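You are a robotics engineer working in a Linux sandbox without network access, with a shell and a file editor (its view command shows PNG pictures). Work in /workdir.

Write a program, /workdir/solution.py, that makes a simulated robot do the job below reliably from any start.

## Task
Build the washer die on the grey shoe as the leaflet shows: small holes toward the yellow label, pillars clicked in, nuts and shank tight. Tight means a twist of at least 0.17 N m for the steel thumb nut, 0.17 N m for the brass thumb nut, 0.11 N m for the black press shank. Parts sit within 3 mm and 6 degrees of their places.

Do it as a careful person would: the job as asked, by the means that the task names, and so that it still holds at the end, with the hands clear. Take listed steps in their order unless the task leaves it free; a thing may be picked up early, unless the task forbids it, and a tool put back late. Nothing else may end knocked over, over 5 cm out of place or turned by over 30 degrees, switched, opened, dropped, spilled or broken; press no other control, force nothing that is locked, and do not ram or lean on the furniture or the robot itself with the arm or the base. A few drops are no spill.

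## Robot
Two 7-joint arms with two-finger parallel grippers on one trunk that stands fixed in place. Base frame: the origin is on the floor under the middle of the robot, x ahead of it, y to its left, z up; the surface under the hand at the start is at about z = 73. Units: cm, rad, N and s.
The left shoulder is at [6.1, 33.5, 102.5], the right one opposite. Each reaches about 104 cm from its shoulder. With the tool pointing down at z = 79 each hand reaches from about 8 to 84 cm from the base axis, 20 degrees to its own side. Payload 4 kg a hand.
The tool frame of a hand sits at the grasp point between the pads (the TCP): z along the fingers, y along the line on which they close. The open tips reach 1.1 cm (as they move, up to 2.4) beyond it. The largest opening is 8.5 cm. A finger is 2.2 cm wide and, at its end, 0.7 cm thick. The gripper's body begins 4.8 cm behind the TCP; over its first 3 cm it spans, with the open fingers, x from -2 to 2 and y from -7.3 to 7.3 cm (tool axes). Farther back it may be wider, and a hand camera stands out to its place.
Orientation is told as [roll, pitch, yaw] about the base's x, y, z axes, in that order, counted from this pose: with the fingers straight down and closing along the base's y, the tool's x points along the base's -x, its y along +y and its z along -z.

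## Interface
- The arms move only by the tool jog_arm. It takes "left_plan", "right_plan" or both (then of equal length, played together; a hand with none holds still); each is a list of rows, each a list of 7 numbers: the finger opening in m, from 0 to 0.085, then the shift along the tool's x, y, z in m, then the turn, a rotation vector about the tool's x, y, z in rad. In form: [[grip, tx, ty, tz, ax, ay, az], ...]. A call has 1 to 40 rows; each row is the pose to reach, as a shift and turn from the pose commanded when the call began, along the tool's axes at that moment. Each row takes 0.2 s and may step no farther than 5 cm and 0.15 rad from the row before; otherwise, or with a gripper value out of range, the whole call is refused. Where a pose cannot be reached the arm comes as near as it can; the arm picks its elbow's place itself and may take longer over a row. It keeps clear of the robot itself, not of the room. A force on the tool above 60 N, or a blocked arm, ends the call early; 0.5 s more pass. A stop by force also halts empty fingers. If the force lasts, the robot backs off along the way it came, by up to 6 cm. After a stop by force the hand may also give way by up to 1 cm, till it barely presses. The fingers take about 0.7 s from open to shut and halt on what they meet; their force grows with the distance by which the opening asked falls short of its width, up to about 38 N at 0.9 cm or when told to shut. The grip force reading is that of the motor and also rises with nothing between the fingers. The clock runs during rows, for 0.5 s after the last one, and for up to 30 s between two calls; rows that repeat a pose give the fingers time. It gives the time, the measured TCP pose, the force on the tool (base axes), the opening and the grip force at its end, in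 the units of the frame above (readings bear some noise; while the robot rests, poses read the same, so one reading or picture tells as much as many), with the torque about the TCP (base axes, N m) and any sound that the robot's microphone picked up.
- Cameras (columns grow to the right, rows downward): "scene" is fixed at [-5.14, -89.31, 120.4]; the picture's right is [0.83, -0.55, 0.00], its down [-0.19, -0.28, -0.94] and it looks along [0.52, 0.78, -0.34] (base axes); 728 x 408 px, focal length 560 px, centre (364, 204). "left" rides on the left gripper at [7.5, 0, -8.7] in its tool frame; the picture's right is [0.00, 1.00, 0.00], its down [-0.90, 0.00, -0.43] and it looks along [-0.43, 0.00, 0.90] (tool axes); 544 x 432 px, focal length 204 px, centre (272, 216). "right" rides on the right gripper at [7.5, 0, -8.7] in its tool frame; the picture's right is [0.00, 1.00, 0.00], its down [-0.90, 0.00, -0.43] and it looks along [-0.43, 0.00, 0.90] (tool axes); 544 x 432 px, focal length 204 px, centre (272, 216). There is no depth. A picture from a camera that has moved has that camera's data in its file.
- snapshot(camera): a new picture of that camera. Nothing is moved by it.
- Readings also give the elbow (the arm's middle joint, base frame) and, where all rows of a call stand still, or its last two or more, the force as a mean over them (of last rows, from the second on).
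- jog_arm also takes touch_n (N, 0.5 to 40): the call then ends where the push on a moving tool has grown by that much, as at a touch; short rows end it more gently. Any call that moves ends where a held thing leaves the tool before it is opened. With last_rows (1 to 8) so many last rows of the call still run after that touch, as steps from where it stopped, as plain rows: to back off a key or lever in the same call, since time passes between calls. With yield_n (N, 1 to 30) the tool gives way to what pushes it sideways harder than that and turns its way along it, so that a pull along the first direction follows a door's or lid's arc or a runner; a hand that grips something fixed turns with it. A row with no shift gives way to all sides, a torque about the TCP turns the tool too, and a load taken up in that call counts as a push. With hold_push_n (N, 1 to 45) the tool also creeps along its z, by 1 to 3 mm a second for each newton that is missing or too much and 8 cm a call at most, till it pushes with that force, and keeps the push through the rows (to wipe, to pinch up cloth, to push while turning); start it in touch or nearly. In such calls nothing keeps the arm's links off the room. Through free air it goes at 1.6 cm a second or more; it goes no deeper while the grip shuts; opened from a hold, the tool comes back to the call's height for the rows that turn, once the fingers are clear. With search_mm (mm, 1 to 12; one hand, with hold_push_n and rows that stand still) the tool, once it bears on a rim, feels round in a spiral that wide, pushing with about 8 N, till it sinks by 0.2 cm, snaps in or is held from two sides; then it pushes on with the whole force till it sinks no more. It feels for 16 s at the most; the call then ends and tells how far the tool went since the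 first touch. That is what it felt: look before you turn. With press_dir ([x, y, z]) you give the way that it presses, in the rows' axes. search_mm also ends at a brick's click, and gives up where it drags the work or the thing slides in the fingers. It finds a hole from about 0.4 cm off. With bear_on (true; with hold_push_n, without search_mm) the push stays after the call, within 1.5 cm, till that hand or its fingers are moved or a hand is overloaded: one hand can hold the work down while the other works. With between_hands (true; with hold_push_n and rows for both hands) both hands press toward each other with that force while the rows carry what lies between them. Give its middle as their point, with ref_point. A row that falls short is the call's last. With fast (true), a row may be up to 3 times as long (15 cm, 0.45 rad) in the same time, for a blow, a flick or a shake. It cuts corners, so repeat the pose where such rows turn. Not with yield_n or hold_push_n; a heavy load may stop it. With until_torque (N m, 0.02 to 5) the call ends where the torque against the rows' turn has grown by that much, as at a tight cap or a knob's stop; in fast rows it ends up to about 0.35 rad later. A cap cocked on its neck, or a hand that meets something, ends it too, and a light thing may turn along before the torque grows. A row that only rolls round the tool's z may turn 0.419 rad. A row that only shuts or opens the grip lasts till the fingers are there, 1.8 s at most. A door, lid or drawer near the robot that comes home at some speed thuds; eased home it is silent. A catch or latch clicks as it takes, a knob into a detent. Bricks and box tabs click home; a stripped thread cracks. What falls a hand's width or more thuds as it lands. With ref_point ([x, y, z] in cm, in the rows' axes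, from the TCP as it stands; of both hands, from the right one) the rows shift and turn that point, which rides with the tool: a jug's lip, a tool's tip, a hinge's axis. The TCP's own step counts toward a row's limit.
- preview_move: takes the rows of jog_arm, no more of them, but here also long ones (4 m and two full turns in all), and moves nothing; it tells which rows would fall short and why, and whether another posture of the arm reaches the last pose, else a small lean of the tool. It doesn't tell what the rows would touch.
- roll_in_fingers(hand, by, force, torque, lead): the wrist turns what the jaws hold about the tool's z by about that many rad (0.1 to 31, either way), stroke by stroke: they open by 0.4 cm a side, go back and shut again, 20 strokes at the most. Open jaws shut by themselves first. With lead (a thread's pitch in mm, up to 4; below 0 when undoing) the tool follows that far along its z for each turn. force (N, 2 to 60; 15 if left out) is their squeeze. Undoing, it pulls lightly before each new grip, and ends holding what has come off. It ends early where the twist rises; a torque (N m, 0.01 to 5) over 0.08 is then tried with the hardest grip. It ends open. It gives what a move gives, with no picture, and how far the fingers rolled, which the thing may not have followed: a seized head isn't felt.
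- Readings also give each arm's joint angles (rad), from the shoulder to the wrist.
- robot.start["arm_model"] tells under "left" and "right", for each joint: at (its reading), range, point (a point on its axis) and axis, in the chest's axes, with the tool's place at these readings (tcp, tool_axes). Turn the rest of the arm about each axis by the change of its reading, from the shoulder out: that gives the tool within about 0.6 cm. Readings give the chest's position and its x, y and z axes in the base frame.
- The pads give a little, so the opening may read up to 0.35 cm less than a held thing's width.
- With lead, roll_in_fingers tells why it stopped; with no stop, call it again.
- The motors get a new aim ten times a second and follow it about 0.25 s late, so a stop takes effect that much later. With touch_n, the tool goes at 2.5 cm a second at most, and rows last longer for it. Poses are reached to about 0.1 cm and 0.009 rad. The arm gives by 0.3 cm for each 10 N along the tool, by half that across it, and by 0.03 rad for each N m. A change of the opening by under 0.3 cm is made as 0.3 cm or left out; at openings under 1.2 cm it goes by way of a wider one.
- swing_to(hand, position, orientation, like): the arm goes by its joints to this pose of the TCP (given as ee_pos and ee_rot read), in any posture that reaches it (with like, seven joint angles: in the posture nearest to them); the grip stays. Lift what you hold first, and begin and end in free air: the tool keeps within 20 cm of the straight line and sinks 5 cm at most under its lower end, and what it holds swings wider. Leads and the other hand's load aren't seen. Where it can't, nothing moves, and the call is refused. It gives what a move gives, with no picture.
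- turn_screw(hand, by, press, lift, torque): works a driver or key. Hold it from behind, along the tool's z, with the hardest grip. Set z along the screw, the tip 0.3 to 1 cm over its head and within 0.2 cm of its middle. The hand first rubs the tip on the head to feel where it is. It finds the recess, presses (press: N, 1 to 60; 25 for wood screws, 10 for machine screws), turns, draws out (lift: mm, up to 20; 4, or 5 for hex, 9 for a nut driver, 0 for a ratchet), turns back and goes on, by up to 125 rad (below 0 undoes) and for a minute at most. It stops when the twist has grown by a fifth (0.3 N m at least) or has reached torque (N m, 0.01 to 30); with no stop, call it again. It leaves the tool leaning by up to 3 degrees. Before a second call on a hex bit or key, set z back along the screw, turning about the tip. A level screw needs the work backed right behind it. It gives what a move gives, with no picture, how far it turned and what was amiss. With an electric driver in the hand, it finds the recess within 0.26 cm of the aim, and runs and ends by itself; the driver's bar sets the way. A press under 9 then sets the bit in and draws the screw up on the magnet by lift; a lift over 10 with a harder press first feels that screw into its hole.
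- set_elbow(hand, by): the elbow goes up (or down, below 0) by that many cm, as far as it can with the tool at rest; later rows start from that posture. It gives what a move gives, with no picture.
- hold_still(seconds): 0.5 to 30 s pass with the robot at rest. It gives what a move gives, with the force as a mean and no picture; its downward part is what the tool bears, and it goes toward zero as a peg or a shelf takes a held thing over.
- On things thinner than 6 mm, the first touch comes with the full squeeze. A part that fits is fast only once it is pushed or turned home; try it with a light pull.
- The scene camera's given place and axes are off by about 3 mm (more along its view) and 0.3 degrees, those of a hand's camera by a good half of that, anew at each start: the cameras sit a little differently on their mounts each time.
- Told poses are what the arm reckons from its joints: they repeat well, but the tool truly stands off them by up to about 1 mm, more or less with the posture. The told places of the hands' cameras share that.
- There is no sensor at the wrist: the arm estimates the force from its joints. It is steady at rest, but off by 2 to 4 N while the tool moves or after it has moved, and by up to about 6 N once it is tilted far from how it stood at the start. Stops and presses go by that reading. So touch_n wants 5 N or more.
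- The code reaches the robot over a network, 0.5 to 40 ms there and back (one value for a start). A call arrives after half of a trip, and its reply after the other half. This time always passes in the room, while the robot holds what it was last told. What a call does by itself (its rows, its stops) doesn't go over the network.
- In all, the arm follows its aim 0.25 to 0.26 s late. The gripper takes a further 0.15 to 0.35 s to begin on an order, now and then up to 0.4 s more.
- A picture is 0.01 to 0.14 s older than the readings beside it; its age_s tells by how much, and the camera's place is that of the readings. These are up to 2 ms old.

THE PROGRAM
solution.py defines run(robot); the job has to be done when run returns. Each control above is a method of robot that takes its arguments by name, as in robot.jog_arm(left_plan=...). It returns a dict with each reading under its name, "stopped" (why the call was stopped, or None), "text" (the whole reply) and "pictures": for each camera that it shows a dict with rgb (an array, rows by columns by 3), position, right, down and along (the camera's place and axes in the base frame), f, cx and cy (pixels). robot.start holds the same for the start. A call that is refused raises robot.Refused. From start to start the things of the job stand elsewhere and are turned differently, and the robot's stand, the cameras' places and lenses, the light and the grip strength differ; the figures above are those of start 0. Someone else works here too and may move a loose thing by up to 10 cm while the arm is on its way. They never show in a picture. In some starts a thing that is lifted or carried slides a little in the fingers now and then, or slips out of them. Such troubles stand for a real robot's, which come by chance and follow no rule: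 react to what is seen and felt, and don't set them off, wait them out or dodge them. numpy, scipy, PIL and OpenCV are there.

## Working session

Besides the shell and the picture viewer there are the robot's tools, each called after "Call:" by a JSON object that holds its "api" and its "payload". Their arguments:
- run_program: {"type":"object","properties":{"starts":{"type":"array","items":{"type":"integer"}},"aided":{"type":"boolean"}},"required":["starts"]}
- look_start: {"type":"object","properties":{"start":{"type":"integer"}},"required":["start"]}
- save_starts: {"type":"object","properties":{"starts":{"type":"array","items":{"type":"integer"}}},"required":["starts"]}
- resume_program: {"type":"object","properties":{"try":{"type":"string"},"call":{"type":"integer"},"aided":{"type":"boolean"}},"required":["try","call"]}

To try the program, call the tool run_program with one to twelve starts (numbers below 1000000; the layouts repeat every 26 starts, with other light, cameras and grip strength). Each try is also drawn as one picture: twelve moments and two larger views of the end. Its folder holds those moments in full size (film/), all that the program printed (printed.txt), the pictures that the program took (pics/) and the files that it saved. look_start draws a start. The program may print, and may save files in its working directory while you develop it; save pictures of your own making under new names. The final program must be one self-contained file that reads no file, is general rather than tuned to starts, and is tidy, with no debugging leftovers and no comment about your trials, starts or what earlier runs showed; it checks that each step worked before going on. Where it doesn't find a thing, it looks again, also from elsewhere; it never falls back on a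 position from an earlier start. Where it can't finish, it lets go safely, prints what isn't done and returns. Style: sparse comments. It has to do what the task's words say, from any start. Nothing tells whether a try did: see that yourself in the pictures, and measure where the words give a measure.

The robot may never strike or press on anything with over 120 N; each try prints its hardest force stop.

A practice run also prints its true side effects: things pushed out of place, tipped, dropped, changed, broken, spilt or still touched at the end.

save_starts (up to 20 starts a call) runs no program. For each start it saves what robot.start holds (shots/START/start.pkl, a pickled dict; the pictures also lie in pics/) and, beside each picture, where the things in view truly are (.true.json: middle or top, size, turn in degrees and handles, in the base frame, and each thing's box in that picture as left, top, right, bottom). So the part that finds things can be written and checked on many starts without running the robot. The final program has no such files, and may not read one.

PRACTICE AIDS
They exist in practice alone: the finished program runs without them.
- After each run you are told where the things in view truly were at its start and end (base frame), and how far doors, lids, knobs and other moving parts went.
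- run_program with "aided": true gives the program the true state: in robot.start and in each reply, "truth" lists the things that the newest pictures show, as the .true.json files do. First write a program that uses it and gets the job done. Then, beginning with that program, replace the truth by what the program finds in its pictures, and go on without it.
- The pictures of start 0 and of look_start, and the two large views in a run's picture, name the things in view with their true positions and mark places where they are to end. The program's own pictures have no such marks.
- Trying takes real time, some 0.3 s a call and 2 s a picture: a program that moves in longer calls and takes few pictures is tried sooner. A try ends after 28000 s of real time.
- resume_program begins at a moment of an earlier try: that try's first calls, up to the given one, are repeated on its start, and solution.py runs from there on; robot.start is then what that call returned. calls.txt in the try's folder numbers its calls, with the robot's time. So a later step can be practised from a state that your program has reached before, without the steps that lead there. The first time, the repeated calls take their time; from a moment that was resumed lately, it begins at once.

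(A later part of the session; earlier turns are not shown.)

```bash
cd /workdir && cat seg.sh r2.py; python3 r2.py "small punch [" 02 | cut -c1-220; cat src/e_kinds.py | sed -n 1,138p | grep -n -i -A3 "punch"
```

```text
#!/bin/bash
# seg.sh RUN A B : log between calls, short
awk -v A=$2 -v B=$3 '/^    #/{n=substr($1,2)+0} n>=A && n<=B' /workdir/runs/$1/log.txt | grep -v " look \|checkpoint" | sed -E 's/ [0-9]+s / /; s/ T \[[^]]*\]//; s/ +/ /g; s/jog_a //' | cut -c1-${W:-150}
import re,glob,sys
key=sys.argv[1]
for d in sorted(sum([glob.glob(f'runs/{p}*') for p in sys.argv[2:]],[])):
    out=[];cur=None
    for l in open(d+'/log.txt'):
        if l.startswith('    #'): n=l.split()[0]
        if l.startswith('MOVE'):
            cur=None
            if key in l[:26] and ' seat ' in l: cur=[l[6:7]+n]; out.append(cur); last=None
        if cur is None: continue
        if l.startswith('  feel'):
            h,x=int(l.split()[1]),float(l.split()[3])
            if h>1: cur.pop()
            cur.append(f'{x:.2f}'+(f'h{h}' if h else ''))
        if l.startswith('  pushed'): cur.append('P'+','.join(l.split()[1:]))
        if l.startswith(('LOST','TROUBLE')): cur.append('!!')
    print(d[5:8],d[-2:],' | '.join(' '.join(c) for c in out))
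020 25 s#553 4.02 3.72 3.40 0.25
020 26 s#622 4.02 3.68 0.22
020 28 s#594 3.93 3.55 0.25
020 33 s#732 3.92 3.59 0.26
020 34 s#637 3.99 3.63 0.22
020 39 s#916 3.97 3.68 0.49 0.49 0.48h6 !! | s#968 3.99 3.64 0.34
020 41 s#700 3.93 3.58 0.21
020 44 
020 45 s#846 3.96 3.62 0.16
020 46 s#598 3.94 3.61 0.23
020 48 s#686 3.96 3.60 0.23
020 50 s#730 4.02 3.61 0.27
021 44 
022 44 
024 27 s#697 4.09 4.09 3.77h9 3.39 0.48 0.48 0.47h5 P0.46,0.49 !! P0.47,0.48 !! | s#786 3.98 3.60 0.37 P0.46,0.48 !!
024 29 s#618 3.93 3.58 0.34 P0.13,0.12
024 30 s#654 3.92 3.57 0.22 P-0.05,-0.07
024 31 s#612 3.94 3.56 0.29 P0.01,-0.01
024 32 s#560 3.95 3.63 0.18 P-0.02,-0.03
024 35 s#597 4.04 3.76 3.40 0.16 P-0.07,-0.05
024 36 s#686 4.05 3.74 3.36 0.20 P-0.02,0.0
024 37 s#574 4.04 3.77 3.48 0.15 P0.01,0.02
024 38 s#774 3.99 3.59 0.18 P-0.06,-0.05
024 40 s#677 4.05 3.71 3.36 0.17 P-0.01,-0.01
024 70 s#558 3.97 3.63 0.14 P-0.0,-0.01
024 76 s#646 3.96 3.58 0.23 P-0.01,-0.0
56:HOLDER = Kind('punch plate', plate(20, 1.2, pair(PILLAR_X, 1.19) + [(0, LARGE_Y, 0.93), (0, SMALL_Y, 0.63)],
57-                                   pair(STUD_X, 0.39, 1.2, 4.2)), 'grey')
58-TOP = Kind('top plate', plate(20, 1.2, pair(PILLAR_X, 1.19) + pair(STUD_X, 0.44) + [(0, 0, 0.62)]), 'red')
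59-LARGE_RING = Kind('large die ring', turned((1.25, 1.2), bore=0.89), 'black', 1, 0.55, two_ended=True)
--
67:LARGE_PUNCH = Kind('large punch', turned((0.9, 4.1), (1.2, 4.87)), 'grey', 1, 3.9, 0.3)
68:SMALL_PUNCH = Kind('small punch', turned((0.4, 2.0), (0.6, 4.1), (0.75, 4.87)), 'grey', 1, 3.9, 0.8)
69-SHANK = Kind('press shank', turned((0.52, 0.92), (1.2, 5.05)), 'black', 1, 3.0)
70-
71-PLATES = (DIE, STRIPPER, SPACER, HOLDER, TOP)
--
73:POLISHED = (PILLAR, BUSH, LARGE_PUNCH, SMALL_PUNCH)
74:ROUNDS = (*RINGS, STEEL_NUT, BRASS_NUT, SPRING, BUSH, LARGE_PUNCH, SMALL_PUNCH, SHANK, PILLAR)
75-
76-
77-class Thing:
```

```bash
cd /workdir && ./seg.sh 024_start27 697 760 | cut -c1-200
```

```text
 sits large punch [ 0.02 -0.03 -0.16] tilt 2.28 agr 0.45
MOVE <small punch [ 77.71 -31.74 75.44] tilt 0 yaw 0.0 s 0.45> right seat cost 3.0 slant 0.5 across 0.5 low 3.9 play 1.8
 #698 l swing [46.06 27.53 93.58] F [ 0.1 -1.9 -0.6] w 8.52 t 1695 
 #699 l swing [ 34.04 46.01 100.02] F [ 0.4 -2.9 0.4] w 8.52 t 1702 
 #700 r [ 34.03 -46. 99.97] F [-0.2 1.6 0.8] w 5.48 t 1703 
 #701 r swing [ 55.74 -39.1 93.01] F [0.3 3.1 0.7] w 5.48 t 1709 
 #702 r swing [ 77.39 -32.21 86.01] F [0.7 2.4 1.2] w 5.48 t 1716 
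 seen <small punch [ 77.7 -31.78 75.43] tilt 0 yaw 0.0 s 0.55> moved [-0.01 -0.04 -0. ]
 #704 r [ 77.44 -32.28 81.19] F [1.8 3.6 1.1] w 3.28 t 1717 
 #705 r {'touch_n': 6} [ 77.42 -32.26 79.49] F [2.3 3.4 0.5] w 3.28 t 1719 
 #706 r [ 77.42 -32.26 79.5 ] F [2.1 3.5 0.6] w 1.48 t 1720 
 gripped 1.48 off [0.01 0. 0.05]
 #708 r [ 77.38 -32.29 82.01] F [ 0.4 1.9 -1.1] w 1.48 t 1721 
 #709 r [ 77.39 -32.27 92.9 ] F [ 1.2 4.4 -0.4] w 1.48 t 1723 
 #710 r swing [ 58.82 -14.25 93.99] F [ 1.2 1.5 -1.2] w 1.48 t 1729 
 #711 r swing [55.25 9.11 93.01] F [ 2.2 0.8 -0.4] w 1.48 t 1735 
 #712 r [55.26 9.11 89.94] F [ 2.1 1.4 -0.6] w 1.48 t 1736 
 held: moved 0.04 [-0.04 -0.01 -0. ] spin [-0. 0. 0.] score 0.33
 base: moved [ 0.1 -0.12 0. ] yaw -0.03 agr 0.8
 #714 r [55.33 9.06 89.94] F [ 1.7 1.7 -0.9] w 1.48 t 1737 
 #715 r {'touch_n': 6} [55.33 8.95 87.71] F [1.1 1.4 0.8] w 1.48 t 1739 
 #716 r [55.34 8.97 87.49] F [0.4 0.9 3.4] w 1.48 t 1740 
 feel 0 left 4.09 xy [-0. 0.01] yaw -0.19
 #717 r [55.33 8.98 87.49] F [0. 0.4 6.2] w 1.48 t 1741 
 feel 0 left 4.09 xy [-0.01 0.02] yaw -0.25
 #718 r [55.36 9. 87.49] F [0.2 0.8 4.2] w 1.48 t 1743 
 feel 1 left 4.09 xy [0.02 0.04] yaw -0.19
 #719 r [55.37 8.96 87.49] F [0.1 0.6 3.7] w 1.48 t 1745 
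 feel 2 left 4.09 xy [ 0.03 -0. ] yaw -0.19
 #720 r [55.46 9.06 87.5 ] F [ 1.2 -0.3 3.5] w 1.48 t 1747 
 feel 3 left 4.1 xy [0.12 0.1 ] yaw -0.25
 #721 r [55.32 8.96 87.47] F [ 0.3 -0.3 3.7] w 1.48 t 1749 
 feel 4 left 4.07 xy [-0.02 -0. ] yaw -0.19
 #722 r [55.49 8.99 87.5 ] F [0.1 0.3 3.2] w 1.48 t 1751 
 feel 5 left 4.1 xy [0.15 0.03] yaw -0.22
 #723 r [55.34 9.11 87.46] F [0.8 0.4 3.5] w 1.48 t 1753 
 feel 6 left 4.06 xy [-0. 0.15] yaw -0.19
 #724 r [55.36 8.94 87.47] F [2.6 1.8 2.6] w 1.48 t 1755 
 feel 7 left 4.07 xy [ 0.02 -0.02] yaw -0.17
 #725 r [55.49 9.1 87.47] F [0.9 0.3 3.4] w 1.48 t 1756 
 feel 8 left 4.07 xy [0.15 0.14] yaw -0.19
 #726 r [55.2 9. 87.17] F [ 1.4 1.7 -0.8] w 1.48 t 1758 
 feel 9 left 3.77 xy [-0.14 0.04] yaw -0.14
 #727 r [55.23 9.01 86.79] F [ 1.4 2.1 -0.8] w 1.48 t 1760 
 feel 0 left 3.39 xy [-0.11 0.05] yaw -0.14
 #728 r {'touch_n': 6} [55.19 9.04 83.88] F [3.3 0.8 0.8] w 1.48 t 1763 stopped in row 14 (right hand): touch
 #729 r {'touch_n': 6} [55.18 9.04 83.88] F [ 2.1 -0.5 5.2] w 1.48 t 1764 
 feel 0 left 0.48 xy [-0.16 0.08] yaw -0.25
 #730 r {'touch_n': 6} [55.18 9.04 83.88] F [ 2. -0.2 5.1] w 1.48 t 1765 
 feel 0 left 0.48 xy [-0.16 0.08] yaw -0.25
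 #731 r [55.2 9.04 83.88] F [ 1.8 -0.9 4.9] w 1.48 t 1767 
 feel 1 left 0.48 xy [-0.14 0.08] yaw -0.2
 #732 r [55.21 9. 83.87] F [1.1 0.2 4.1] w 1.48 t 1769 
 feel 2 left 0.47 xy [-0.13 0.04] yaw -0.25
 #733 r [55.23 9.05 83.88] F [-0.4 -1.8 4.7] w 1.48 t 1771 
 feel 3 left 0.48 xy [-0.11 0.09] yaw -0.19
 #734 r [55.22 9.04 83.87] F [ 0.9 -0.4 3.2] w 1.48 t 1772 
 feel 4 left 0.47 xy [-0.12 0.08] yaw -0.2
 #735 r [55.24 9. 83.87] F [-0.4 0.7 3.4] w 1.48 t 1774 
 feel 5 left 0.47 xy [-0.1 0.04] yaw -0.08
 #736 r [55.24 9. 83.87] F [0.1 1.8 2. ] w 1.48 t 1775 
 #737 r [55.37 8.99 83.8 ] F [2.9 1.5 0.2] w 2.36 t 1776 
 #738 r [55.34 8.94 86.45] F [ 2.3 1.4 -0.5] w 2.36 t 1778 
 #739 r [55.35 8.95 88.13] F [2.2 0.9 0.7] w 2.36 t 1778 
 #740 r swing [ 44.65 -18.55 94.06] F [1.8 1.1 0.9] w 2.36 t 1781 
 #741 r swing [ 34.01 -46. 99.95] F [ 1.7 1.8 -0.1] w 2.36 t 1785 
 #742 l [ 34.05 46. 100.02] F [-0.8 -2.7 0.4] w 0.0 t 1787 
 #743 l swing [36.99 28.68 93.05] F [-0.4 -1.8 -0.7] w 0.0 t 1790 
 #744 l swing [55.74 9.08 86.14] F [ 0.3 -2.3 1. ] w 0.0 t 1793 
 #745 l {'touch_n': 6} [55.84 9.09 84.63] F [ 0.2 -1.4 0.2] w 0.0 t 1796 stopped in row 12 (left hand): touch
 #746 l {'touch_n': 6} [55.89 9.08 84.63] F [ 0.6 -2.1 -0.5] w 0.0 t 1797 stopped in row 4 (left hand): touch
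 #747 l {'hold_push_n': 8} [55.86 9.06 84.63] F [-0.2 -2.7 8.8] w 0.0 t 1799 
 #748 l [55.79 9.11 85.89] F [ 0.7 -2.2 0.1] w 0.0 t 1800 
 #749 l {'touch_n': 6} [55.82 9.07 84.67] F [-0.4 -2. 1.6] w 0.0 t 1803 stopped in row 9 (left hand): touch
 #750 l {'touch_n': 6} [55.84 9.04 84.66] F [-0.1 -2.1 1.8] w 0.0 t 1804 stopped in row 4 (left hand): touch
 pushed 0.46 0.49
 #751 l [55.76 9.1 87.68] F [ 0. -1.5 0.6] w 0.0 t 1805 
LOST the small punch stands proud
 #752 l [55.77 9.11 87.67] F [ 0. -1.5 0.6] w 8.48 t 1806 
 #753 l swing [54.29 8.3 90.64] F [ 0.9 -1. -0.7] w 8.48 t 1808 
 #755 l swing [56.21 7.46 90.66] F [ 0.4 -2. 0.2] w 8.48 t 1812 
 #757 l swing [56.15 9.08 90.68] F [ 0.2 -2.5 -0.2] w 8.48 t 1817 
 #758 l swing [56.12 10.7 90.65] F [ 1.1 -1. 0.4] w 8.48 t 1822 
 #760 l swing [55.59 8.75 90.39] F [-0.9 -0.7 1.3] w 8.48 t 1823 
```

```bash
cd /workdir && awk '/^    #/{n=substr($1,2)+0} n>=750' runs/024_start27/log.txt | grep -v "^    #" | cut -c1-330 | head -70; sed -n 1,75p src/i_grasp.py
```

```text
  pushed 0.46 0.49
LOST the small punch stands proud
  checkpoint 751 rss 296
  fallen [<small punch [46.28 -2.07 74.46] tilt 122 yaw 33.6 s 0.23>, <small punch [46.23 -2.12 74.38] tilt 122 yaw 33.8 s 0.22>, <small punch [45.52 -2.02 75.63] tilt 5 yaw 0.0 s 0.11>]
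  seated? [<small punch [55.81  9.06 79.64] tilt 0 yaw -89.9 s 0.33>]
search 15 [] missing []
faint [] missing []
  checkpoint 764 rss 296
  checkpoint 764 rss 296
  pushed 0.47 0.48
LOST the small punch stands proud
  checkpoint 773 rss 296
  fallen [<small punch [46.16 -2.1  74.33] tilt 124 yaw 34.4 s 0.20>, <small punch [59.44 16.45 81.25] tilt 76 yaw 96.2 s 0.11>, <small punch [45.38 -2.   75.27] tilt 9 yaw 0.1 s 0.11>]
  seated? [<small punch [55.83  9.06 79.71] tilt 0 yaw -89.9 s 0.43>]
search 15 [] missing []
faint [] missing []
  checkpoint 786 rss 296
MOVE <small punch [55.83  9.06 79.71] tilt 0 yaw -89.9 s 0.43> left seat cost 2.97 slant 0 across 0.35 low 3.9 play 1.8
  seen <small punch [55.85  8.99 79.71] tilt 0 yaw -89.9 s 0.27> moved [ 0.01 -0.07  0.  ]
  gripped 1.48 off [-0.03  0.02  0.01]
  held: moved 0.08 [-0.07  0.03  0.  ] spin [ 0. -0.  0.] score 0.23
  base: moved [ 0.11 -0.09  0.  ] yaw -0.04 agr 0.73
  feel 0 left 3.98 xy [0.06 0.03] yaw -0.17
  feel 0 left 3.6 xy [0.04 0.04] yaw -0.28
  feel 0 left 0.37 xy [-0.01 -0.01] yaw -0.17
  checkpoint 807 rss 296
  pushed 0.46 0.48
LOST the small punch stands proud
  checkpoint 816 rss 296
  fallen [<small punch [56.15  1.35 78.64] tilt 0 yaw 1.0 s 0.41>, <small punch [58.33 16.53 79.37] tilt 169 yaw 179.9 s 0.31>, <small punch [56.11  8.96 82.65] tilt 21 yaw -0.2 s 0.05>]
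  seated? [<small punch [55.78  9.06 79.56] tilt 0 yaw -89.9 s 0.22>]
search 15 [<small punch [56.15  1.35 78.64] tilt 0 yaw 1.0 s 0.41>] missing []
faint [<small punch [56.15  1.35 78.64] tilt 0 yaw 1.0 s 0.41>] missing []
faint [] missing []
  checkpoint 831 rss 296
MOVE <brass thumb nut [46.5  -3.53 73.7 ] tilt 0 yaw 0.0 s 0.78> left <brass thumb nut [42.   0.  73.7] tilt 0 yaw 15.0 s 0.00> cost 0.02 slant 0 across 0 low 0.5 play 1.8
  seen <brass thumb nut [46.54 -3.53 73.7 ] tilt 0 yaw 0.0 s 0.82> moved [ 0.04  0.   -0.  ]
  gripped 2.32 off [0.01 0.04 0.03]
  set brass thumb nut [-0.03  0.    0.01]
  checkpoint 848 rss 296
LOST the small punch seems out of reach
  checkpoint 848 rss 296
  fallen [<small punch [ 66.11 -11.52  74.45] tilt 85 yaw -94.8 s 0.32>, <small punch [55.89  8.98 79.69] tilt 2 yaw 0.0 s 0.30>, <small punch [ 65.72 -11.7   74.66] tilt 100 yaw 87.3 s 0.26>]
  seated? [<small punch [55.83  9.05 79.66] tilt 0 yaw -89.9 s 0.34>]
search 15 [<small punch [49.68 -9.47 73.63] tilt 86 yaw 94.3 s 0.45>] missing []
faint [<small punch [49.68 -9.47 73.63] tilt 86 yaw 94.3 s 0.45>] missing []
faint [<small punch [49.79 -9.52 73.55] tilt 89 yaw 97.7 s 0.39>] missing []
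  checkpoint 866 rss 296
MOVE slide <small punch [49.79 -9.52 73.55] tilt 89 yaw 97.7 s 0.39> right [-3.9  -2.25  0.  ] 0.4
  checkpoint 877 rss 296
MOVE <small punch [ 46.08 -11.69  73.55] tilt 89 yaw 97.7 s 0.39> left <small punch [ 40.   -10.    75.44] tilt 0 yaw 30.0 s 0.00> cost 3.84 slant 0.85 across -0.7 low 1.5 play 1.8
  seen <small punch [ 46.43 -11.44  73.55] tilt 89 yaw 101.6 s 0.20> moved [0.35 0.25 0.  ]
gone [<press shank [ 47.3 -33.1  74.2] tilt 90 yaw -159.9 s 0.69>]
LOST the small punch could not be reached
  checkpoint 887 rss 296
  fallen [<small punch [ 46.28 -11.62  73.88] tilt 67 yaw 81.4 s 0.46>, <small punch [ 47.79 -24.87  73.61] tilt 97 yaw 104.7 s 0.30>, <small punch [ 47.71 -24.76  73.86] tilt 87 yaw -71.4 s 0.29>]
  seated? [<small punch [55.79  9.08 79.34] tilt 0 yaw -89.9 s 0.18>]
search 15 [<small punch [ 47.82 -23.36  73.63] tilt 86 yaw 101.8 s 0.49>] missing ['press shank']
faint [] missing ['press shank']
  checkpoint 898 rss 296
MOVE <small punch [ 47.82 -23.36  73.63] tilt 86 yaw 101.8 s 0.49> right <small punch [ 40.   -14.    75.44] tilt 0 yaw -15.0 s 0.00> cost 4.91 slant -0.68 across 0.7 low 1.69 play 0.6
  seen <small punch [ 47.8  -23.3   73.63] tilt 86 yaw 102.5 s 0.34> moved [-0.02  0.06  0.  ]
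LOST the small punch could not be reached
  checkpoint 907 rss 296
search 15 [<press shank [ 46.95 -33.55  74.2 ] tilt 90 yaw 10.6 s 0.72>, <small punch [ 46.28 -12.11  73.63] tilt 86 yaw -87.5 s 0.56>] missing []
faint [] missing []
  checkpoint 915 rss 296
MOVE <small punch [ 46.28 -12.11  73.63] tilt 86 yaw -87.5 s 0.56> right <small punch [ 40.   -10.    75.44] tilt 0 yaw 180.0 s 0.00> cost 3.32 slant 0.68 across -0.7 low 1.69 play 1.8
  seen <small punch [ 46.29 -12.    73.63] tilt 86 yaw -87.5 s 0.55> moved [0.01 0.11 0.  ]
LOST the small punch could not be reached
# ---------------------------------------------------------------- grasps

SPINS = np.arange(24) * PI / 12
MOST_LEAN = 1.0


def box_points(box, pitch):
    sides = [np.linspace(a, b, int(np.ceil(abs(b - a) / pitch)) + 1) for a, b in np.reshape(box, (3, 2))]
    p = np.stack(np.meshgrid(*sides), -1).reshape(-1, 3)
    return p[((p == p.min(0)) | (p == p.max(0))).any(1)]


@functools.lru_cache(None)
def hand_points(width):
    """Points on the fingers and on the rest of the hand, in the tool's frame."""
    y, tip = width / 2, tip_length(width)
    fingers = [(-1.1, 1.1, y, y + 0.7, tip - 0.6, tip), (-1.1, 1.1, y, y + 1.3, tip - 3.9, tip - 0.6)]
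    body = [(-1.4, 1.4, y + 0.5, y + 3.1, tip - 5.5, tip - 3.9), (-1.9, 1.9, 0, y / 2 + 5, -7.8, -4.8),
            (-1.9, 1.9, 4, 7.1, -9.8, -6.3), (-3.8, 3.8, 0, 3.8, -14, -7.8), (6.3, 9.9, 0, 2.3, -12, -8.1),
            (-5.3, -3, 0, 2, -12, -8.5)]
    wrist = [(-4.7, 4.7, 0, 4.7, -36, -14), (4.7, 8, 0, 4.5, -20, -16)]
    halves = ([box_points(b, 0.35) for b in fingers],
              [box_points(b, 0.9) for b in body] + [box_points(b, 2.4) for b in wrist])
    return [np.vstack(half + [p * (1, -1, 1) for p in half]) for half in halves]


def room(p, R, widths, relief):
    """The margin that the hand keeps when it comes straight down to a pose; 0 if it would touch."""
    fingers, body = (np.vstack([hand_points(round(w, 1))[k] for w in widths]) @ R.T + p for k in (0, 1))
    kept = 0
    for margin in (0.12, 0.35, 0.7):
        if (fingers[:, 2] < relief.at(fingers, margin) + 0.1).any():
            break
        if (body[:, 2] < relief.at(body, margin + 0.4) + 0.4).any():
            break
        kept = margin
    return kept


class Grasp:
    """The tool's pose in a part's frame, set by a point of the pads that lies on the part's axis."""

    def __init__(self, kind, slant, across, depth, height, cost, yaw=0.0):
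        self.kind, self.slant, self.across, self.cost = kind, slant, across, cost
        self.R = tool_axes(yaw, slant)
        self.width, self.contact = 5.4, 1.0
        if kind.round:
            z = np.arange(0.025, kind.height, 0.05)
            x, _, down = (np.outer(z - height, UP) @ self.R + (across, 0, -depth)).T
            radii = sum(r * ((z >= z0) & (z < z1)) for _, _, r, z0, z1 in kind.solid.rods)
            on_pads = (np.abs(x) < 1.1) & (down < 0) & (down > -3.7)
            self.width = 2 * radii[(np.abs(x) < 1.2) & (down < 0.1)].max(initial=0.4)
            self.contact = 0.05 * (on_pads & (2 * radii > self.width - 0.01)).sum()
        self.t = UP * height - self.R @ vec(across, 0, tip_length(self.width) - depth)
        self.low = height - depth * np.cos(slant) - 1.1 * np.sin(abs(slant)) + across * np.sin(slant)
        self.slack = 0.8 * min(3.5, kind.height - self.low)  # how far the part can slide down and stay held
        self.hover = max(2.5, self.slack + 0.8)

    def on(self, thing):
        return thing.world(self.t), thing.R @ self.R

    def part(self, p, R):
        """The part as it sits in a tool at this pose."""
        axes = R @ self.R.T
        return Thing(self.kind, axes, p - axes @ self.t)


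class EndGrasp(Grasp):
    """A turned part on its side, held by its ends with the tips that deep past its axis."""

    def __init__(self, kind, sense, depth, cost):
        super().__init__(kind, PI / 2, 0, depth, kind.height / 2, cost)
        self.width, self.contact = kind.height, 1.0
        self.R = np.array([[0, 0, 1], [sense, 0, 0], [0, sense, 0]], float)
        self.t = UP * kind.height / 2 - self.R[:, 2] * (tip_length(self.width) - depth)
```

```bash
cd /workdir && cat src/f_fit.py | sed -n 60,156p; sed -n 155,190p src/h_scene.py
```

```text
    uv = view.project(p)
    d = view.project(p + 0.02 * t) - uv
    x, y = unit(d).T
    field = view.directions(uv, coiled)
    return uv, d, field[:, 0] * (y * y - x * x) - field[:, 1] * 2 * x * y


def agreement(thing, views, others=()):
    """From 0 to 1: how much of the thing's outline, on all its sides, lies on the pictures' edges."""
    total, count = np.zeros(4), np.zeros(4)
    heading = np.arctan2(thing.R[1, 2], thing.R[0, 2]) if thing.kind.round and thing.tilt % PI > 1 else thing.yaw
    for view in views:
        p, t = seen_edges(thing, view, others)
        if len(p) > 3:
            uv, d, match = edge_match(view, p, t, thing.solid.coiled)
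            known = sample(view.known, uv, cv2.INTER_NEAREST)
            x, y, _ = (np.cross(t, unit(p - view.eye)) @ rot_z(heading)).T
            out = (p - thing.middle) @ rot_z(heading)
            side = np.where(abs(x) > abs(y), out[:, 0] > 0, 2 + (out[:, 1] > 0))
            length = np.hypot(*d.T)
            total += np.bincount(side, match * length * (1 - known), 4)
            count += np.bincount(side, length * (1 - 0.7 * known), 4)
    if not count.any():
        return 0.0
    mean = total.sum() / count.sum()
    spare = 0.05 * count.sum()
    score = 0.6 * mean + 0.4 * ((total + spare * mean) / (count + spare)).min()
    if thing.kind in POLISHED and abs(thing.R[2, 2]) < 0.5:
        return 0.6 * score + 0.9 * gleam(thing, views, others)
    return score


def gleam(thing, views, others):
    """From 0 to 1: how much more sharply a polished rod is streaked than the ground beside it."""
    rates = [0.0]
    for view in views:
        p, t = seen_edges(thing, view, others)
        side = np.abs(t @ thing.R[:, 2]) > 0.9
        p, t = p[side], t[side]
        out = (thing.local(p) * (1, 1, 0)) @ thing.R.T
        lines = [p - share * out for share in (0.25, 0.55, 0.85)] + [p + gap * unit(out) for gap in (0.45, 0.8)]
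        if len(p):
            uv, _, match = edge_match(view, np.vstack(lines), np.vstack([t] * 5))
            streaks, known = np.maximum(match, 0).reshape(5, -1) ** 5, sample(view.known, uv).reshape(5, -1)
            rates += list(streaks[:3].mean(0) * (1 - known[:3].max(0)) - streaks[3:].mean(0))
    return max(0.0, np.mean(rates))


def tint(points, views):
    """Lightness, yellowness and redness at these points, as logarithms over the pictures' grey."""
    seen = [np.log((sample(v.image, v.project(points[v.shows(points)])) + 4) / v.grey) for v in views]
    r, g, b = np.vstack(seen + [np.zeros((1, 3))]).T
    yellow = (r + g) / 2 - b
    return np.median([(r + g + b) / 3, yellow, r - g - 0.36 * yellow], axis=1)


def hue_match(thing, views):
    low, high = np.array(COLOURS[thing.kind.colour]).T
    seen = tint(thing.world(thing.solid.core), views)
    off = (seen - np.clip(seen, low, high)) / (0.4, 0.2, 0.06)
    return np.exp(-0.5 * off @ off)


def likeness(thing, views, others=()):
    return agreement(thing, views, others) * hue_match(thing, views)


def calibrate(things, views, mounts):
    """Fits the cameras' mounts together with things that lie flat on the table."""
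    n = 3 * len(things)
    prior = np.r_[np.ones(n), np.tile([0.25, 0.25, 0.3, 0.004, 0.004, 0.004], len(mounts))]
    for reach in (8, 8, 6, 5, 4, 3, 2.5, 2, 1.5):
        blocks = []
        for view, (i, thing) in itertools.product(views, enumerate(things)):
            if np.linalg.norm(view.eye - thing.middle) > 40:
                continue
            p, t = seen_edges(thing, view)
            if len(p) < 10:
                continue
            rate, offset, strength = edge_rows(view, p, t, reach)
            block = np.zeros((len(p), len(prior) + 2))
            block[:, 3 * i:3 * i + 3] = np.c_[rate[:, :2], np.cross(p - thing.t, rate)[:, 2]]
            k = n + 6 * [m is view.mount for m in mounts].index(True)
            block[:, k:k + 6] = -np.c_[rate @ view.told_axes, np.cross(p - view.eye, rate) @ view.axes]
            block[:, -2:] = np.c_[offset, strength * 0.2]
            blocks.append(block)
        rows = np.vstack(blocks)
        step = robust_step(rows[:, :-2], rows[:, -2], rows[:, -1], prior, np.r_[np.zeros(n), np.ravel(mounts)],
                           0.3 * reach)
        for thing, (x, y, a) in zip(things, step[:n].reshape(-1, 3)):
            thing.t, thing.R = thing.t + (x, y, 0), rot_z(a) @ thing.R
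        for mount, change in zip(mounts, step[n:].reshape(-1, 6)):
            mount += change
        for view in views:
            view.update()


        if self.missing(ROUNDS):
            found += candidates(ROUNDS, plain, 14)
            self.accept([t for t in found if t.kind not in self.dropped], 0.5)
        if self.missing(ROUNDS):
            found += candidates(ROUNDS, odd, 8)
            self.accept(found, 0.5)
        if self.missing(ROUNDS) and plan.size.prod() * CELL ** 2 > 4000:
            found += candidates(ROUNDS, lambda kind: plain(kind) + odd(kind), 30, 8)
        self.accept(found, least)
        mark_known(plan.views, [])
        return found

    def find_fallen(self, kind, views, low, high, guesses):
        """Candidates for a part at any height and tilt, as when it has dropped on the work."""
        starts, found = [], []
        for some in [views] if kind.round else [[v] for v in views[:3]]:
            plan = Plan(some, low, high)
            plan.explain(self.things)
            for plane, group in itertools.product(range(0, 16, 2 - kind.round), plain(kind) + odd(kind)):
                starts += plan.matches(kind, group, 2, plane)
        mark_known(views, self.things)
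        trials = [thing.tilted(angle * axis) for thing in shortlist(starts, views, 24 if kind.round else 10)
                  for axis, angle in [(UP, 0), *itertools.product(thing.R.T[int(thing.tilt > 1):2], (0.35, -0.35))]]
        for trial in trials + guesses:
            trial.guided = trial in guesses
            close = nearest_views(views, trial.middle, 4)
            fit(trial, close, self.things, (8, 5, 3, 2, 1.5), (1, 1, 1), (0.3, 0.3, 0.3))
            if (trial.guided or rests(trial, self.things)) and not clash(trial, self.things):
                trial.score = likeness(trial, close, self.things) - 0.02
                found.append(trial)
        log('  fallen', sorted(found, key=lambda t: -t.score)[:3])  #DBG
        mark_known(views, [])
        return found

    def find_seated(self, places, views):
        """Candidates for a part that has dropped into one of these places; a sunk ring shows only its bore."""
```

```bash
cd /workdir && cat crop.py; cat st.py; grep -A26 "^SCENE" runs/024_start27/log.txt | cut -c1-90 | head -28; ls runs/024_start27/pics | sed -n '150,175p' | tr '\n' ' '
```

```text
# crop.py RUN x y z half N... : crops round a point
from an import *
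r=Run(sys.argv[1]); p=vec(*map(float,sys.argv[2:5])); half=int(sys.argv[5]); ims=[]
M=[x for x in r.notes if x[0]=='state'][-1][3]
ns=list(map(int,sys.argv[6:]))
if len(ns)==2 and ns[1]<0: ns=[n for n in r.order if ns[0]<=n<=-ns[1]]
for n in ns:
    v=r.view(n,M[r.vn[n][2]=='right'])
    if not v.shows(p[None])[0]: continue
    ims.append(draw(v,[],half,160/half,f'{n} d{np.linalg.norm(v.eye-p):.0f}',at=p))
    T=[(t['name'],t['centre'],t['tilt']) for t in r.vn[n][5] or [] if np.linalg.norm(p-t['centre'])<float(os.environ.get('D',2.5))]
    if len(ims)<3: print(n,T)
mont(ims[:12],4,'v/a.png')
# at(run, n): mock job in the state of the last checkpoint at or before call n
exec(open('/workdir/mock.py').read().split("if __name__")[0])
def at(run,n):
    s=int(run.split('start')[1]); R=Mock(pickle.load(open(f'/workdir/shots/{s if os.path.exists("/workdir/shots/%d"%s) else s%26}/start.pkl','rb'))); job=Job(R)
    x=max((x for x in read_notes(f'/workdir/runs/{run}') if x[0]=='state' and x[1]<=n),key=lambda x:x[1])
    _,_,things,mounts,done,side,arms,lost=x[:8]
    S=job.scene; S.things=[unpack(t) for t in things]; S.shoe,S.board=S.things[:2]
    for a,st in zip(job.arms,arms):
        q=a.kin.posture(st[0],st[1])[0]
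        a.read(R.put(a.side,st[0],st[1],q)); a.aim,a.aim_axes,a.grip=st[:3]; a.width=R.st[a.side+'_width']=a.grip
        if st[4]:
            a.load=Grasp.__new__(Grasp); vars(a.load).update(st[4],kind=_K[st[4]['kind']]); R.hold=a.width=R.st[a.side+'_width']=a.load.width
        if a.side==side: job.active=a
    fitted=[t for t in S.things if t.fitted]
    for step,d in zip(job.steps,done):
        for s,(x,s.done) in zip(step,d):
            if x: s.thing=min((t for t in fitted if t.kind is s.kind),key=lambda t:np.linalg.norm(t.t-s.pose(S.shoe).t))
    def loc(m): R.hold=m.grasp.width; return True
    job.locate=loc; job.search=lambda *a: None; job.survey=lambda: None; job.sits=lambda *a: True; job.regard=lambda *a: 0
    return R,job
SCENE
  <shoe [57.2   9.09 75.6 ] tilt 0 yaw -89.9 s 0.68>
  <board [ 61.2  -20.43  74.35] tilt 0 yaw -90.0 s 0.64>
  <leaflet [84.81 23.51 86.21] tilt 28 yaw -1.1 s 0.85>
  <guide pillar [69.99 -9.92 78.9 ] tilt 0 yaw -0.3 s 0.66>
  <guide pillar [ 69.99 -14.92  78.9 ] tilt 0 yaw 0.1 s 0.63>
  <die plate [69.61 17.25 73.6 ] tilt 0 yaw -8.7 s 0.87>
  <top plate [58.64 36.86 73.6 ] tilt 0 yaw 109.8 s 0.86>
  <punch plate [70.62 38.48 75.1 ] tilt 0 yaw -92.2 s 0.81>
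  <spacer plate [35.89 12.21 73.4 ] tilt 0 yaw 11.0 s 0.79>
  <stripper plate [44.21 40.01 73.5 ] tilt 0 yaw -69.6 s 0.74>
  <steel thumb nut [ 88.56 -17.1   73.7 ] tilt 0 yaw -0.0 s 0.83>
  <small die ring [48.8  13.08 73.6 ] tilt 0 yaw 0.0 s 0.81>
  <brass thumb nut [46.5  -3.53 73.7 ] tilt 0 yaw 0.0 s 0.78>
  <steel thumb nut [71.42 -1.53 73.7 ] tilt 0 yaw 0.0 s 0.76>
  <die spring [55.62 -6.99 75.9 ] tilt 0 yaw 0.0 s 0.76>
  <large die ring [ 56.79 -24.44  74.5 ] tilt 0 yaw 0.0 s 0.75>
  <brass thumb nut [ 41.61 -30.54  73.7 ] tilt 0 yaw 0.0 s 0.71>
  <guide bush [67.    3.68 74.96] tilt 0 yaw -0.0 s 0.70>
  <guide bush [ 51.89 -19.23  75.87] tilt 0 yaw -0.0 s 0.66>
  <die spring [ 60.83 -36.87  74.22] tilt 90 yaw -85.7 s 0.73>
  <press shank [ 47.3 -33.1  74.2] tilt 90 yaw -159.9 s 0.69>
  <large punch [ 46.47 -11.1   75.44] tilt 0 yaw -0.0 s 0.50>
  <small punch [ 77.71 -31.74  75.44] tilt 0 yaw 0.0 s 0.45>
  checkpoint 120 rss 296
MOVE <die plate [69.61 17.25 73.6 ] tilt 0 yaw -8.7 s 0.87> left seat cost 0.22 slant 0 ac
    #121 542s r swing  [ 54.71 -38.43  93.09] F [1.2 2.3 1.4] T [-0.2   0.05 -0.08] w 8.52
170_left.png 172_left.json 172_left.png 174_left.json 174_left.png 178_left.json 178_left.png 182_left.json 182_left.png 189_left.json 189_left.png 193_left.json 193_left.png 195_left.json 195_left.png 197_left.json 197_left.png 199_left.json 199_left.png 201_left.json 201_left.png 204_left.json 204_left.png 206_left.json 206_left.png 208_left.json 
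```

```bash
cd /workdir && python3 crop.py 024_start27 46.3 -12.1 73.6 60 905 -925; cat an.py
```

```text
911 []
913 []
import sys,glob,pickle,time
for f in sorted(glob.glob('/workdir/src/[a-y]*.py'))+['/workdir/src/z_dbg.py']: exec(compile(open(f).read(),f,'exec'))
from mont import mont
from PIL import Image
NM={'steel die plate':DIE,'small die ring':SMALL_RING,'large die ring':LARGE_RING,'blue stripper plate':STRIPPER,'long punch plate':HOLDER,'green spacer plate':SPACER,'red top plate':TOP,'small round punch':SMALL_PUNCH,'large round punch':LARGE_PUNCH,'yellow die spring':SPRING,'brass guide bush':BUSH,'steel thumb nut':STEEL_NUT,'brass thumb nut':BRASS_NUT,'guide pillar':PILLAR,'black press shank':SHANK,'press shank':SHANK}
RGB=True
class Run:
    def __init__(s,name):
        s.dir=f'/workdir/runs/{name}'; s.notes=read_notes(s.dir); s.vn={x[1]:x for x in s.notes if x[0]=='view'}
        s.files=sorted(glob.glob(s.dir+'/pics/*.png'),key=lambda f:int(os.path.basename(f).split('_')[0])); s.files=[f for f in s.files if not os.path.basename(f).startswith('000')]
        s.order=sorted(s.vn)
    def view(s,n,mount,blind=True):
        x=s.vn[n]; pic=dict(x[4]); pic['rgb']=np.array(Image.open(s.files[s.order.index(n)]).convert('RGB'))
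        rows,columns=np.indices(pic['rgb'].shape[:2])
        v=View(pic,mount,((rows>240)&(np.abs(columns-pic['cx'])>8*x[3]-1))|(rows>345) if blind else None); v.n=n; v.rgb=pic['rgb'] if RGB else None
        return v
    def truth(s,n,thing):
        T=[t for t in s.vn[n][5] or [] if NM.get(t['name']) is thing.kind]
        return min(T,key=lambda t:np.linalg.norm(t['centre']-thing.middle)) if T else None
def draw(v,objs,half=40,k=4,lab='',at=None,others=()):
    uv0=v.project(objs[0].middle if at is None else at); M=np.array([[k,0,-k*(uv0[0]-half)],[0,k,-k*(uv0[1]-half)]])
    im=cv2.warpAffine(v.rgb[...,::-1].copy(),M,(int(2*half*k),int(2*half*k)),flags=cv2.INTER_CUBIC)
    for o,c in zip(objs,[(255,0,255),(0,255,0),(255,255,0),(0,255,255)]*9):
        for q in v.project(seen_edges(o,v,others)[0])@M[:,:2].T+M[:,2]: cv2.circle(im,(int(round(q[0])),int(round(q[1]))),1,c,-1)
    cv2.putText(im,lab,(2,12),0,.45,(0,255,0)); return im
```

View /workdir/v/a.png

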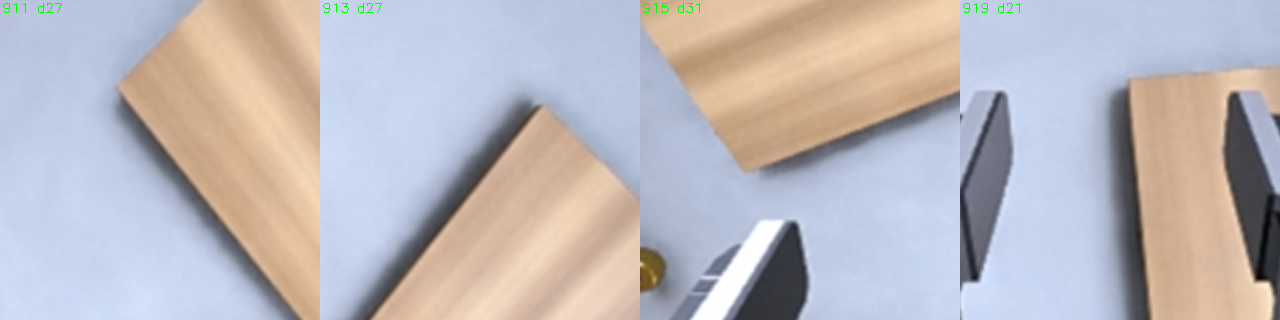

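```bash
cd /workdir && cat ed.py && sed -n 72,138p src/e_kinds.py && sed -n 76,143p src/i_grasp.py && ./seg.sh 024_start27 867 877
```

```text
def sub(f,a,b):
    f='/workdir/src/'+f; s=open(f).read(); assert s.count(a)==1,(f,a,s.count(a)); open(f,'w').write(s.replace(a,b))
RINGS = (LARGE_RING, SMALL_RING)
POLISHED = (PILLAR, BUSH, LARGE_PUNCH, SMALL_PUNCH)
ROUNDS = (*RINGS, STEEL_NUT, BRASS_NUT, SPRING, BUSH, LARGE_PUNCH, SMALL_PUNCH, SHANK, PILLAR)


class Thing:
    """A kind at a pose: R holds its axes as columns, t is the middle of its foot."""

    def __init__(self, kind, R, t):
        self.kind, self.R, self.t = kind, np.array(R), np.array(t, float)
        self.solid = kind.solid if abs(R[2, 2]) > 0.7 else kind.side_solid
        self.score, self.fitted = 0.0, False
        self.guided = False  # supposed to be on its way into a seat

    def world(self, p):
        return p @ self.R.T + self.t

    def local(self, p):
        return (p - self.t) @ self.R

    def distance(self, p, hollow=True):
        return self.solid.distance(self.local(p), hollow)

    def copy(self, kind=None):
        return Thing(kind or self.kind, self.R, self.t)

    def moved(self, shift):
        return Thing(self.kind, self.R, self.t + shift)

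    def spun(self, angle):
        return Thing(self.kind, self.R @ rot_z(angle), self.t)

    def reversed(self):
        return Thing(self.kind, self.R @ rot_y(PI), self.world(UP * self.kind.height))

    def tilted(self, spin):
        R = turn(spin) @ self.R
        return Thing(self.kind, R, self.middle - R @ self.solid.middle)

    def righted(self, share):
        """The thing with that share of its tilt taken away."""
        return self.tilted(unit(np.cross(self.R[:, 2], UP)) * self.tilt * share)

    def carried(self, before, after):
        """The thing as it goes along when another one moves from before to after."""
        return Thing(self.kind, after.R @ before.R.T @ self.R, after.world(before.local(self.t)))

    @property
    def middle(self):
        return self.world(self.solid.middle)

    @property
    def yaw(self):
        return np.arctan2(self.R[1, 0], self.R[0, 0])

    @property
    def tilt(self):
        return np.arccos(np.clip(self.R[2, 2], -1, 1))

    @property
    def level(self):
        return abs(self.R[2, 2]) > 0.998

    def __repr__(self):  #DBG
        return f'<{self.kind.name} {self.middle.round(2)} tilt {np.degrees(self.tilt):.0f} yaw {np.degrees(self.yaw):.1f} s {self.score:.2f}>'  #DBG




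@functools.lru_cache(None)
def grasps(kind):
    """All ways to hold a kind, the best first."""
    found = []
    if not kind.round:
        for yaw, slant, across in itertools.product((0, PI), (0, 0.2, -0.2, 0.35, -0.35), (0, 1, -1, 2, -2)):
            height = kind.hold + (1.1 - across * np.sign(slant)) * np.sin(abs(slant))
            found.append(Grasp(kind, slant, across, 0, height, 5 * abs(slant) + abs(across), yaw))
            if not slant:
                found.append(Grasp(kind, 0, across, 0, kind.height - 0.48, 1.5 + abs(across), yaw))
        return sorted(found, key=lambda g: g.cost)
    for across, rise in itertools.product((0, 0.35, -0.35, 0.7, -0.7), (0, 0.3, -0.3, -1.0)):
        if 0.15 <= kind.hold + rise <= kind.height - 0.35:
            found.append(Grasp(kind, 0, across, 0, kind.hold + rise, 3 * abs(across) + 2 * abs(rise)))
    pads = [(0.5, 0.3), (0.3, 0.7), (0, 0.3), (-0.3, 0.25), (-0.7, 0.25)] + [(-0.1, 0), (-0.35, 0)] * kind.squat
    for slant, sign in itertools.product((0.25, 0.5, 0.68, 0.85, 1.2, PI / 2, 1.9, 2.4), (1, -1)):
        for n, (forward, depth) in enumerate(pads):
            heights = [kind.hold + depth * np.cos(slant) + (1.1 - forward) * np.sin(slant), 0.62 * kind.height]
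            heights += [0.48 * kind.height] * kind.squat
            if slant > 1:
                heights = kind.height * (vec(0.5, 0.72, 0.3, 0.92) if slant < 2 else vec(0.35))
            for m, height in enumerate(heights):
                cost = 0.5 + 2.5 * slant + 0.15 * n + 0.5 * m
                found.append(Grasp(kind, sign * slant, sign * forward, depth, height, cost))
    if kind.height < OPEN - 2:
        found += [EndGrasp(kind, sense, depth, 7 - depth) for sense in (1, -1) for depth in (0.55, 0.2)]
    for grasp in found:
        grasp.cost += 3 * max(0, 0.8 - grasp.contact)
    return sorted((g for g in found if g.contact > 0.29), key=lambda g: g.cost)


def stances(thing):
    """The poses of a part that are the same to look at; in the first its y axis is level."""
    if not thing.kind.round:
        return [thing.spun(a) for a in ((0, PI) if thing.kind is TOP else (0,))]
    ends = [thing, thing.reversed()] if thing.kind.two_ended else [thing]
    ends = [t for t in ends if t.R[2, 2] > -0.5 or not t.kind.two_ended]
    return [t.spun(a + (np.arctan2(t.R[2, 1], t.R[2, 0]) if abs(t.R[2, 2]) < 0.999 else -t.yaw))
            for t in ends for a in SPINS]


def best_stance(arm, grasp, poses, relief, rise, play):
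    """Of a part's poses the one at which the arm holds it best: cost, pose, room for the fingers."""
    best = np.inf, None, 0
    for pose in poses:
        p, R = grasp.on(pose)
        if R[2, 2] > -np.cos(MOST_LEAN) or abs(R[2, 1]) > 0.55:
            continue
        if not (arm.kin.reaches(p, R) and arm.kin.reaches(p + UP * rise, R)):
            continue
        cost, gap = np.inf, 0
        for wider in play:
            margin = room(p, R, (grasp.width, min(OPEN, grasp.width + wider)), relief)
            if margin:
                cost, gap = min((cost, gap), (2.5 * (0.7 - margin) + 0.6 * (play[0] - wider) + 4 * abs(R[2, 1]), wider))
            if margin == 0.7:
                break
        if cost < best[0]:
            low, comfort = arm.kin.posture(p, R)
            high, more = arm.kin.posture(p + UP * rise, R, low)
            cost += 0.5 * (comfort + more)
            if cost < best[0] and np.abs(low - high).max() < 1.0:
                best = cost, pose, gap
    return best


 #867 l swing [41.82 18.44 92.4 ] F [ 0. -2.4 0.9] w 8.52 t 2138 
 #868 l swing [ 33.98 46.05 100. ] F [-0.3 -0.7 -0.2] w 8.52 t 2142 
 #869 r [ 34.02 -45.98 99.95] F [0. 0.9 0.7] w 0.0 t 2143 
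 #870 r swing [ 41.87 -27.73 89.46] F [0.4 1.2 1.2] w 0.0 t 2146 
 #871 r swing [49.78 -9.51 78.85] F [ 0.4 0.6 -0.1] w 0.0 t 2149 
 #872 r [49.78 -9.53 78.63] F [0. 0.9 0.4] w 0.0 t 2150 
 #873 r {'touch_n': 6} [49.81 -9.45 76.3 ] F [-0.6 2. 0.9] w 0.0 t 2153 stopped in row 15 (right hand): touch
 #874 r {'touch_n': 6} [49.82 -9.43 76.3 ] F [-0.8 2.1 0.9] w 0.0 t 2154 stopped in row 4 (right hand): touch
 #875 r {'hold_push_n': 9} [49.83 -9.42 76.29] F [-2.3 1.9 10.2] w 0.0 t 2156 
 #876 r {'hold_push_n': 9} [ 46.11 -11.6 76.24] F [ 0.8 1.8 10.5] w 0.0 t 2162 
 #877 r [ 45.94 -11.72 80.49] F [ 1.1 1.5 -1.6] w 0.0 t 2163 
MOVE <small punch [ 46.08 -11.69 73.55] tilt 89 yaw 97.7 s 0.39> left <small punch [ 40. -10. 75.44] tilt 0 yaw 30.0 s 0.00> cost 3.84 slant 0.85 acro
```

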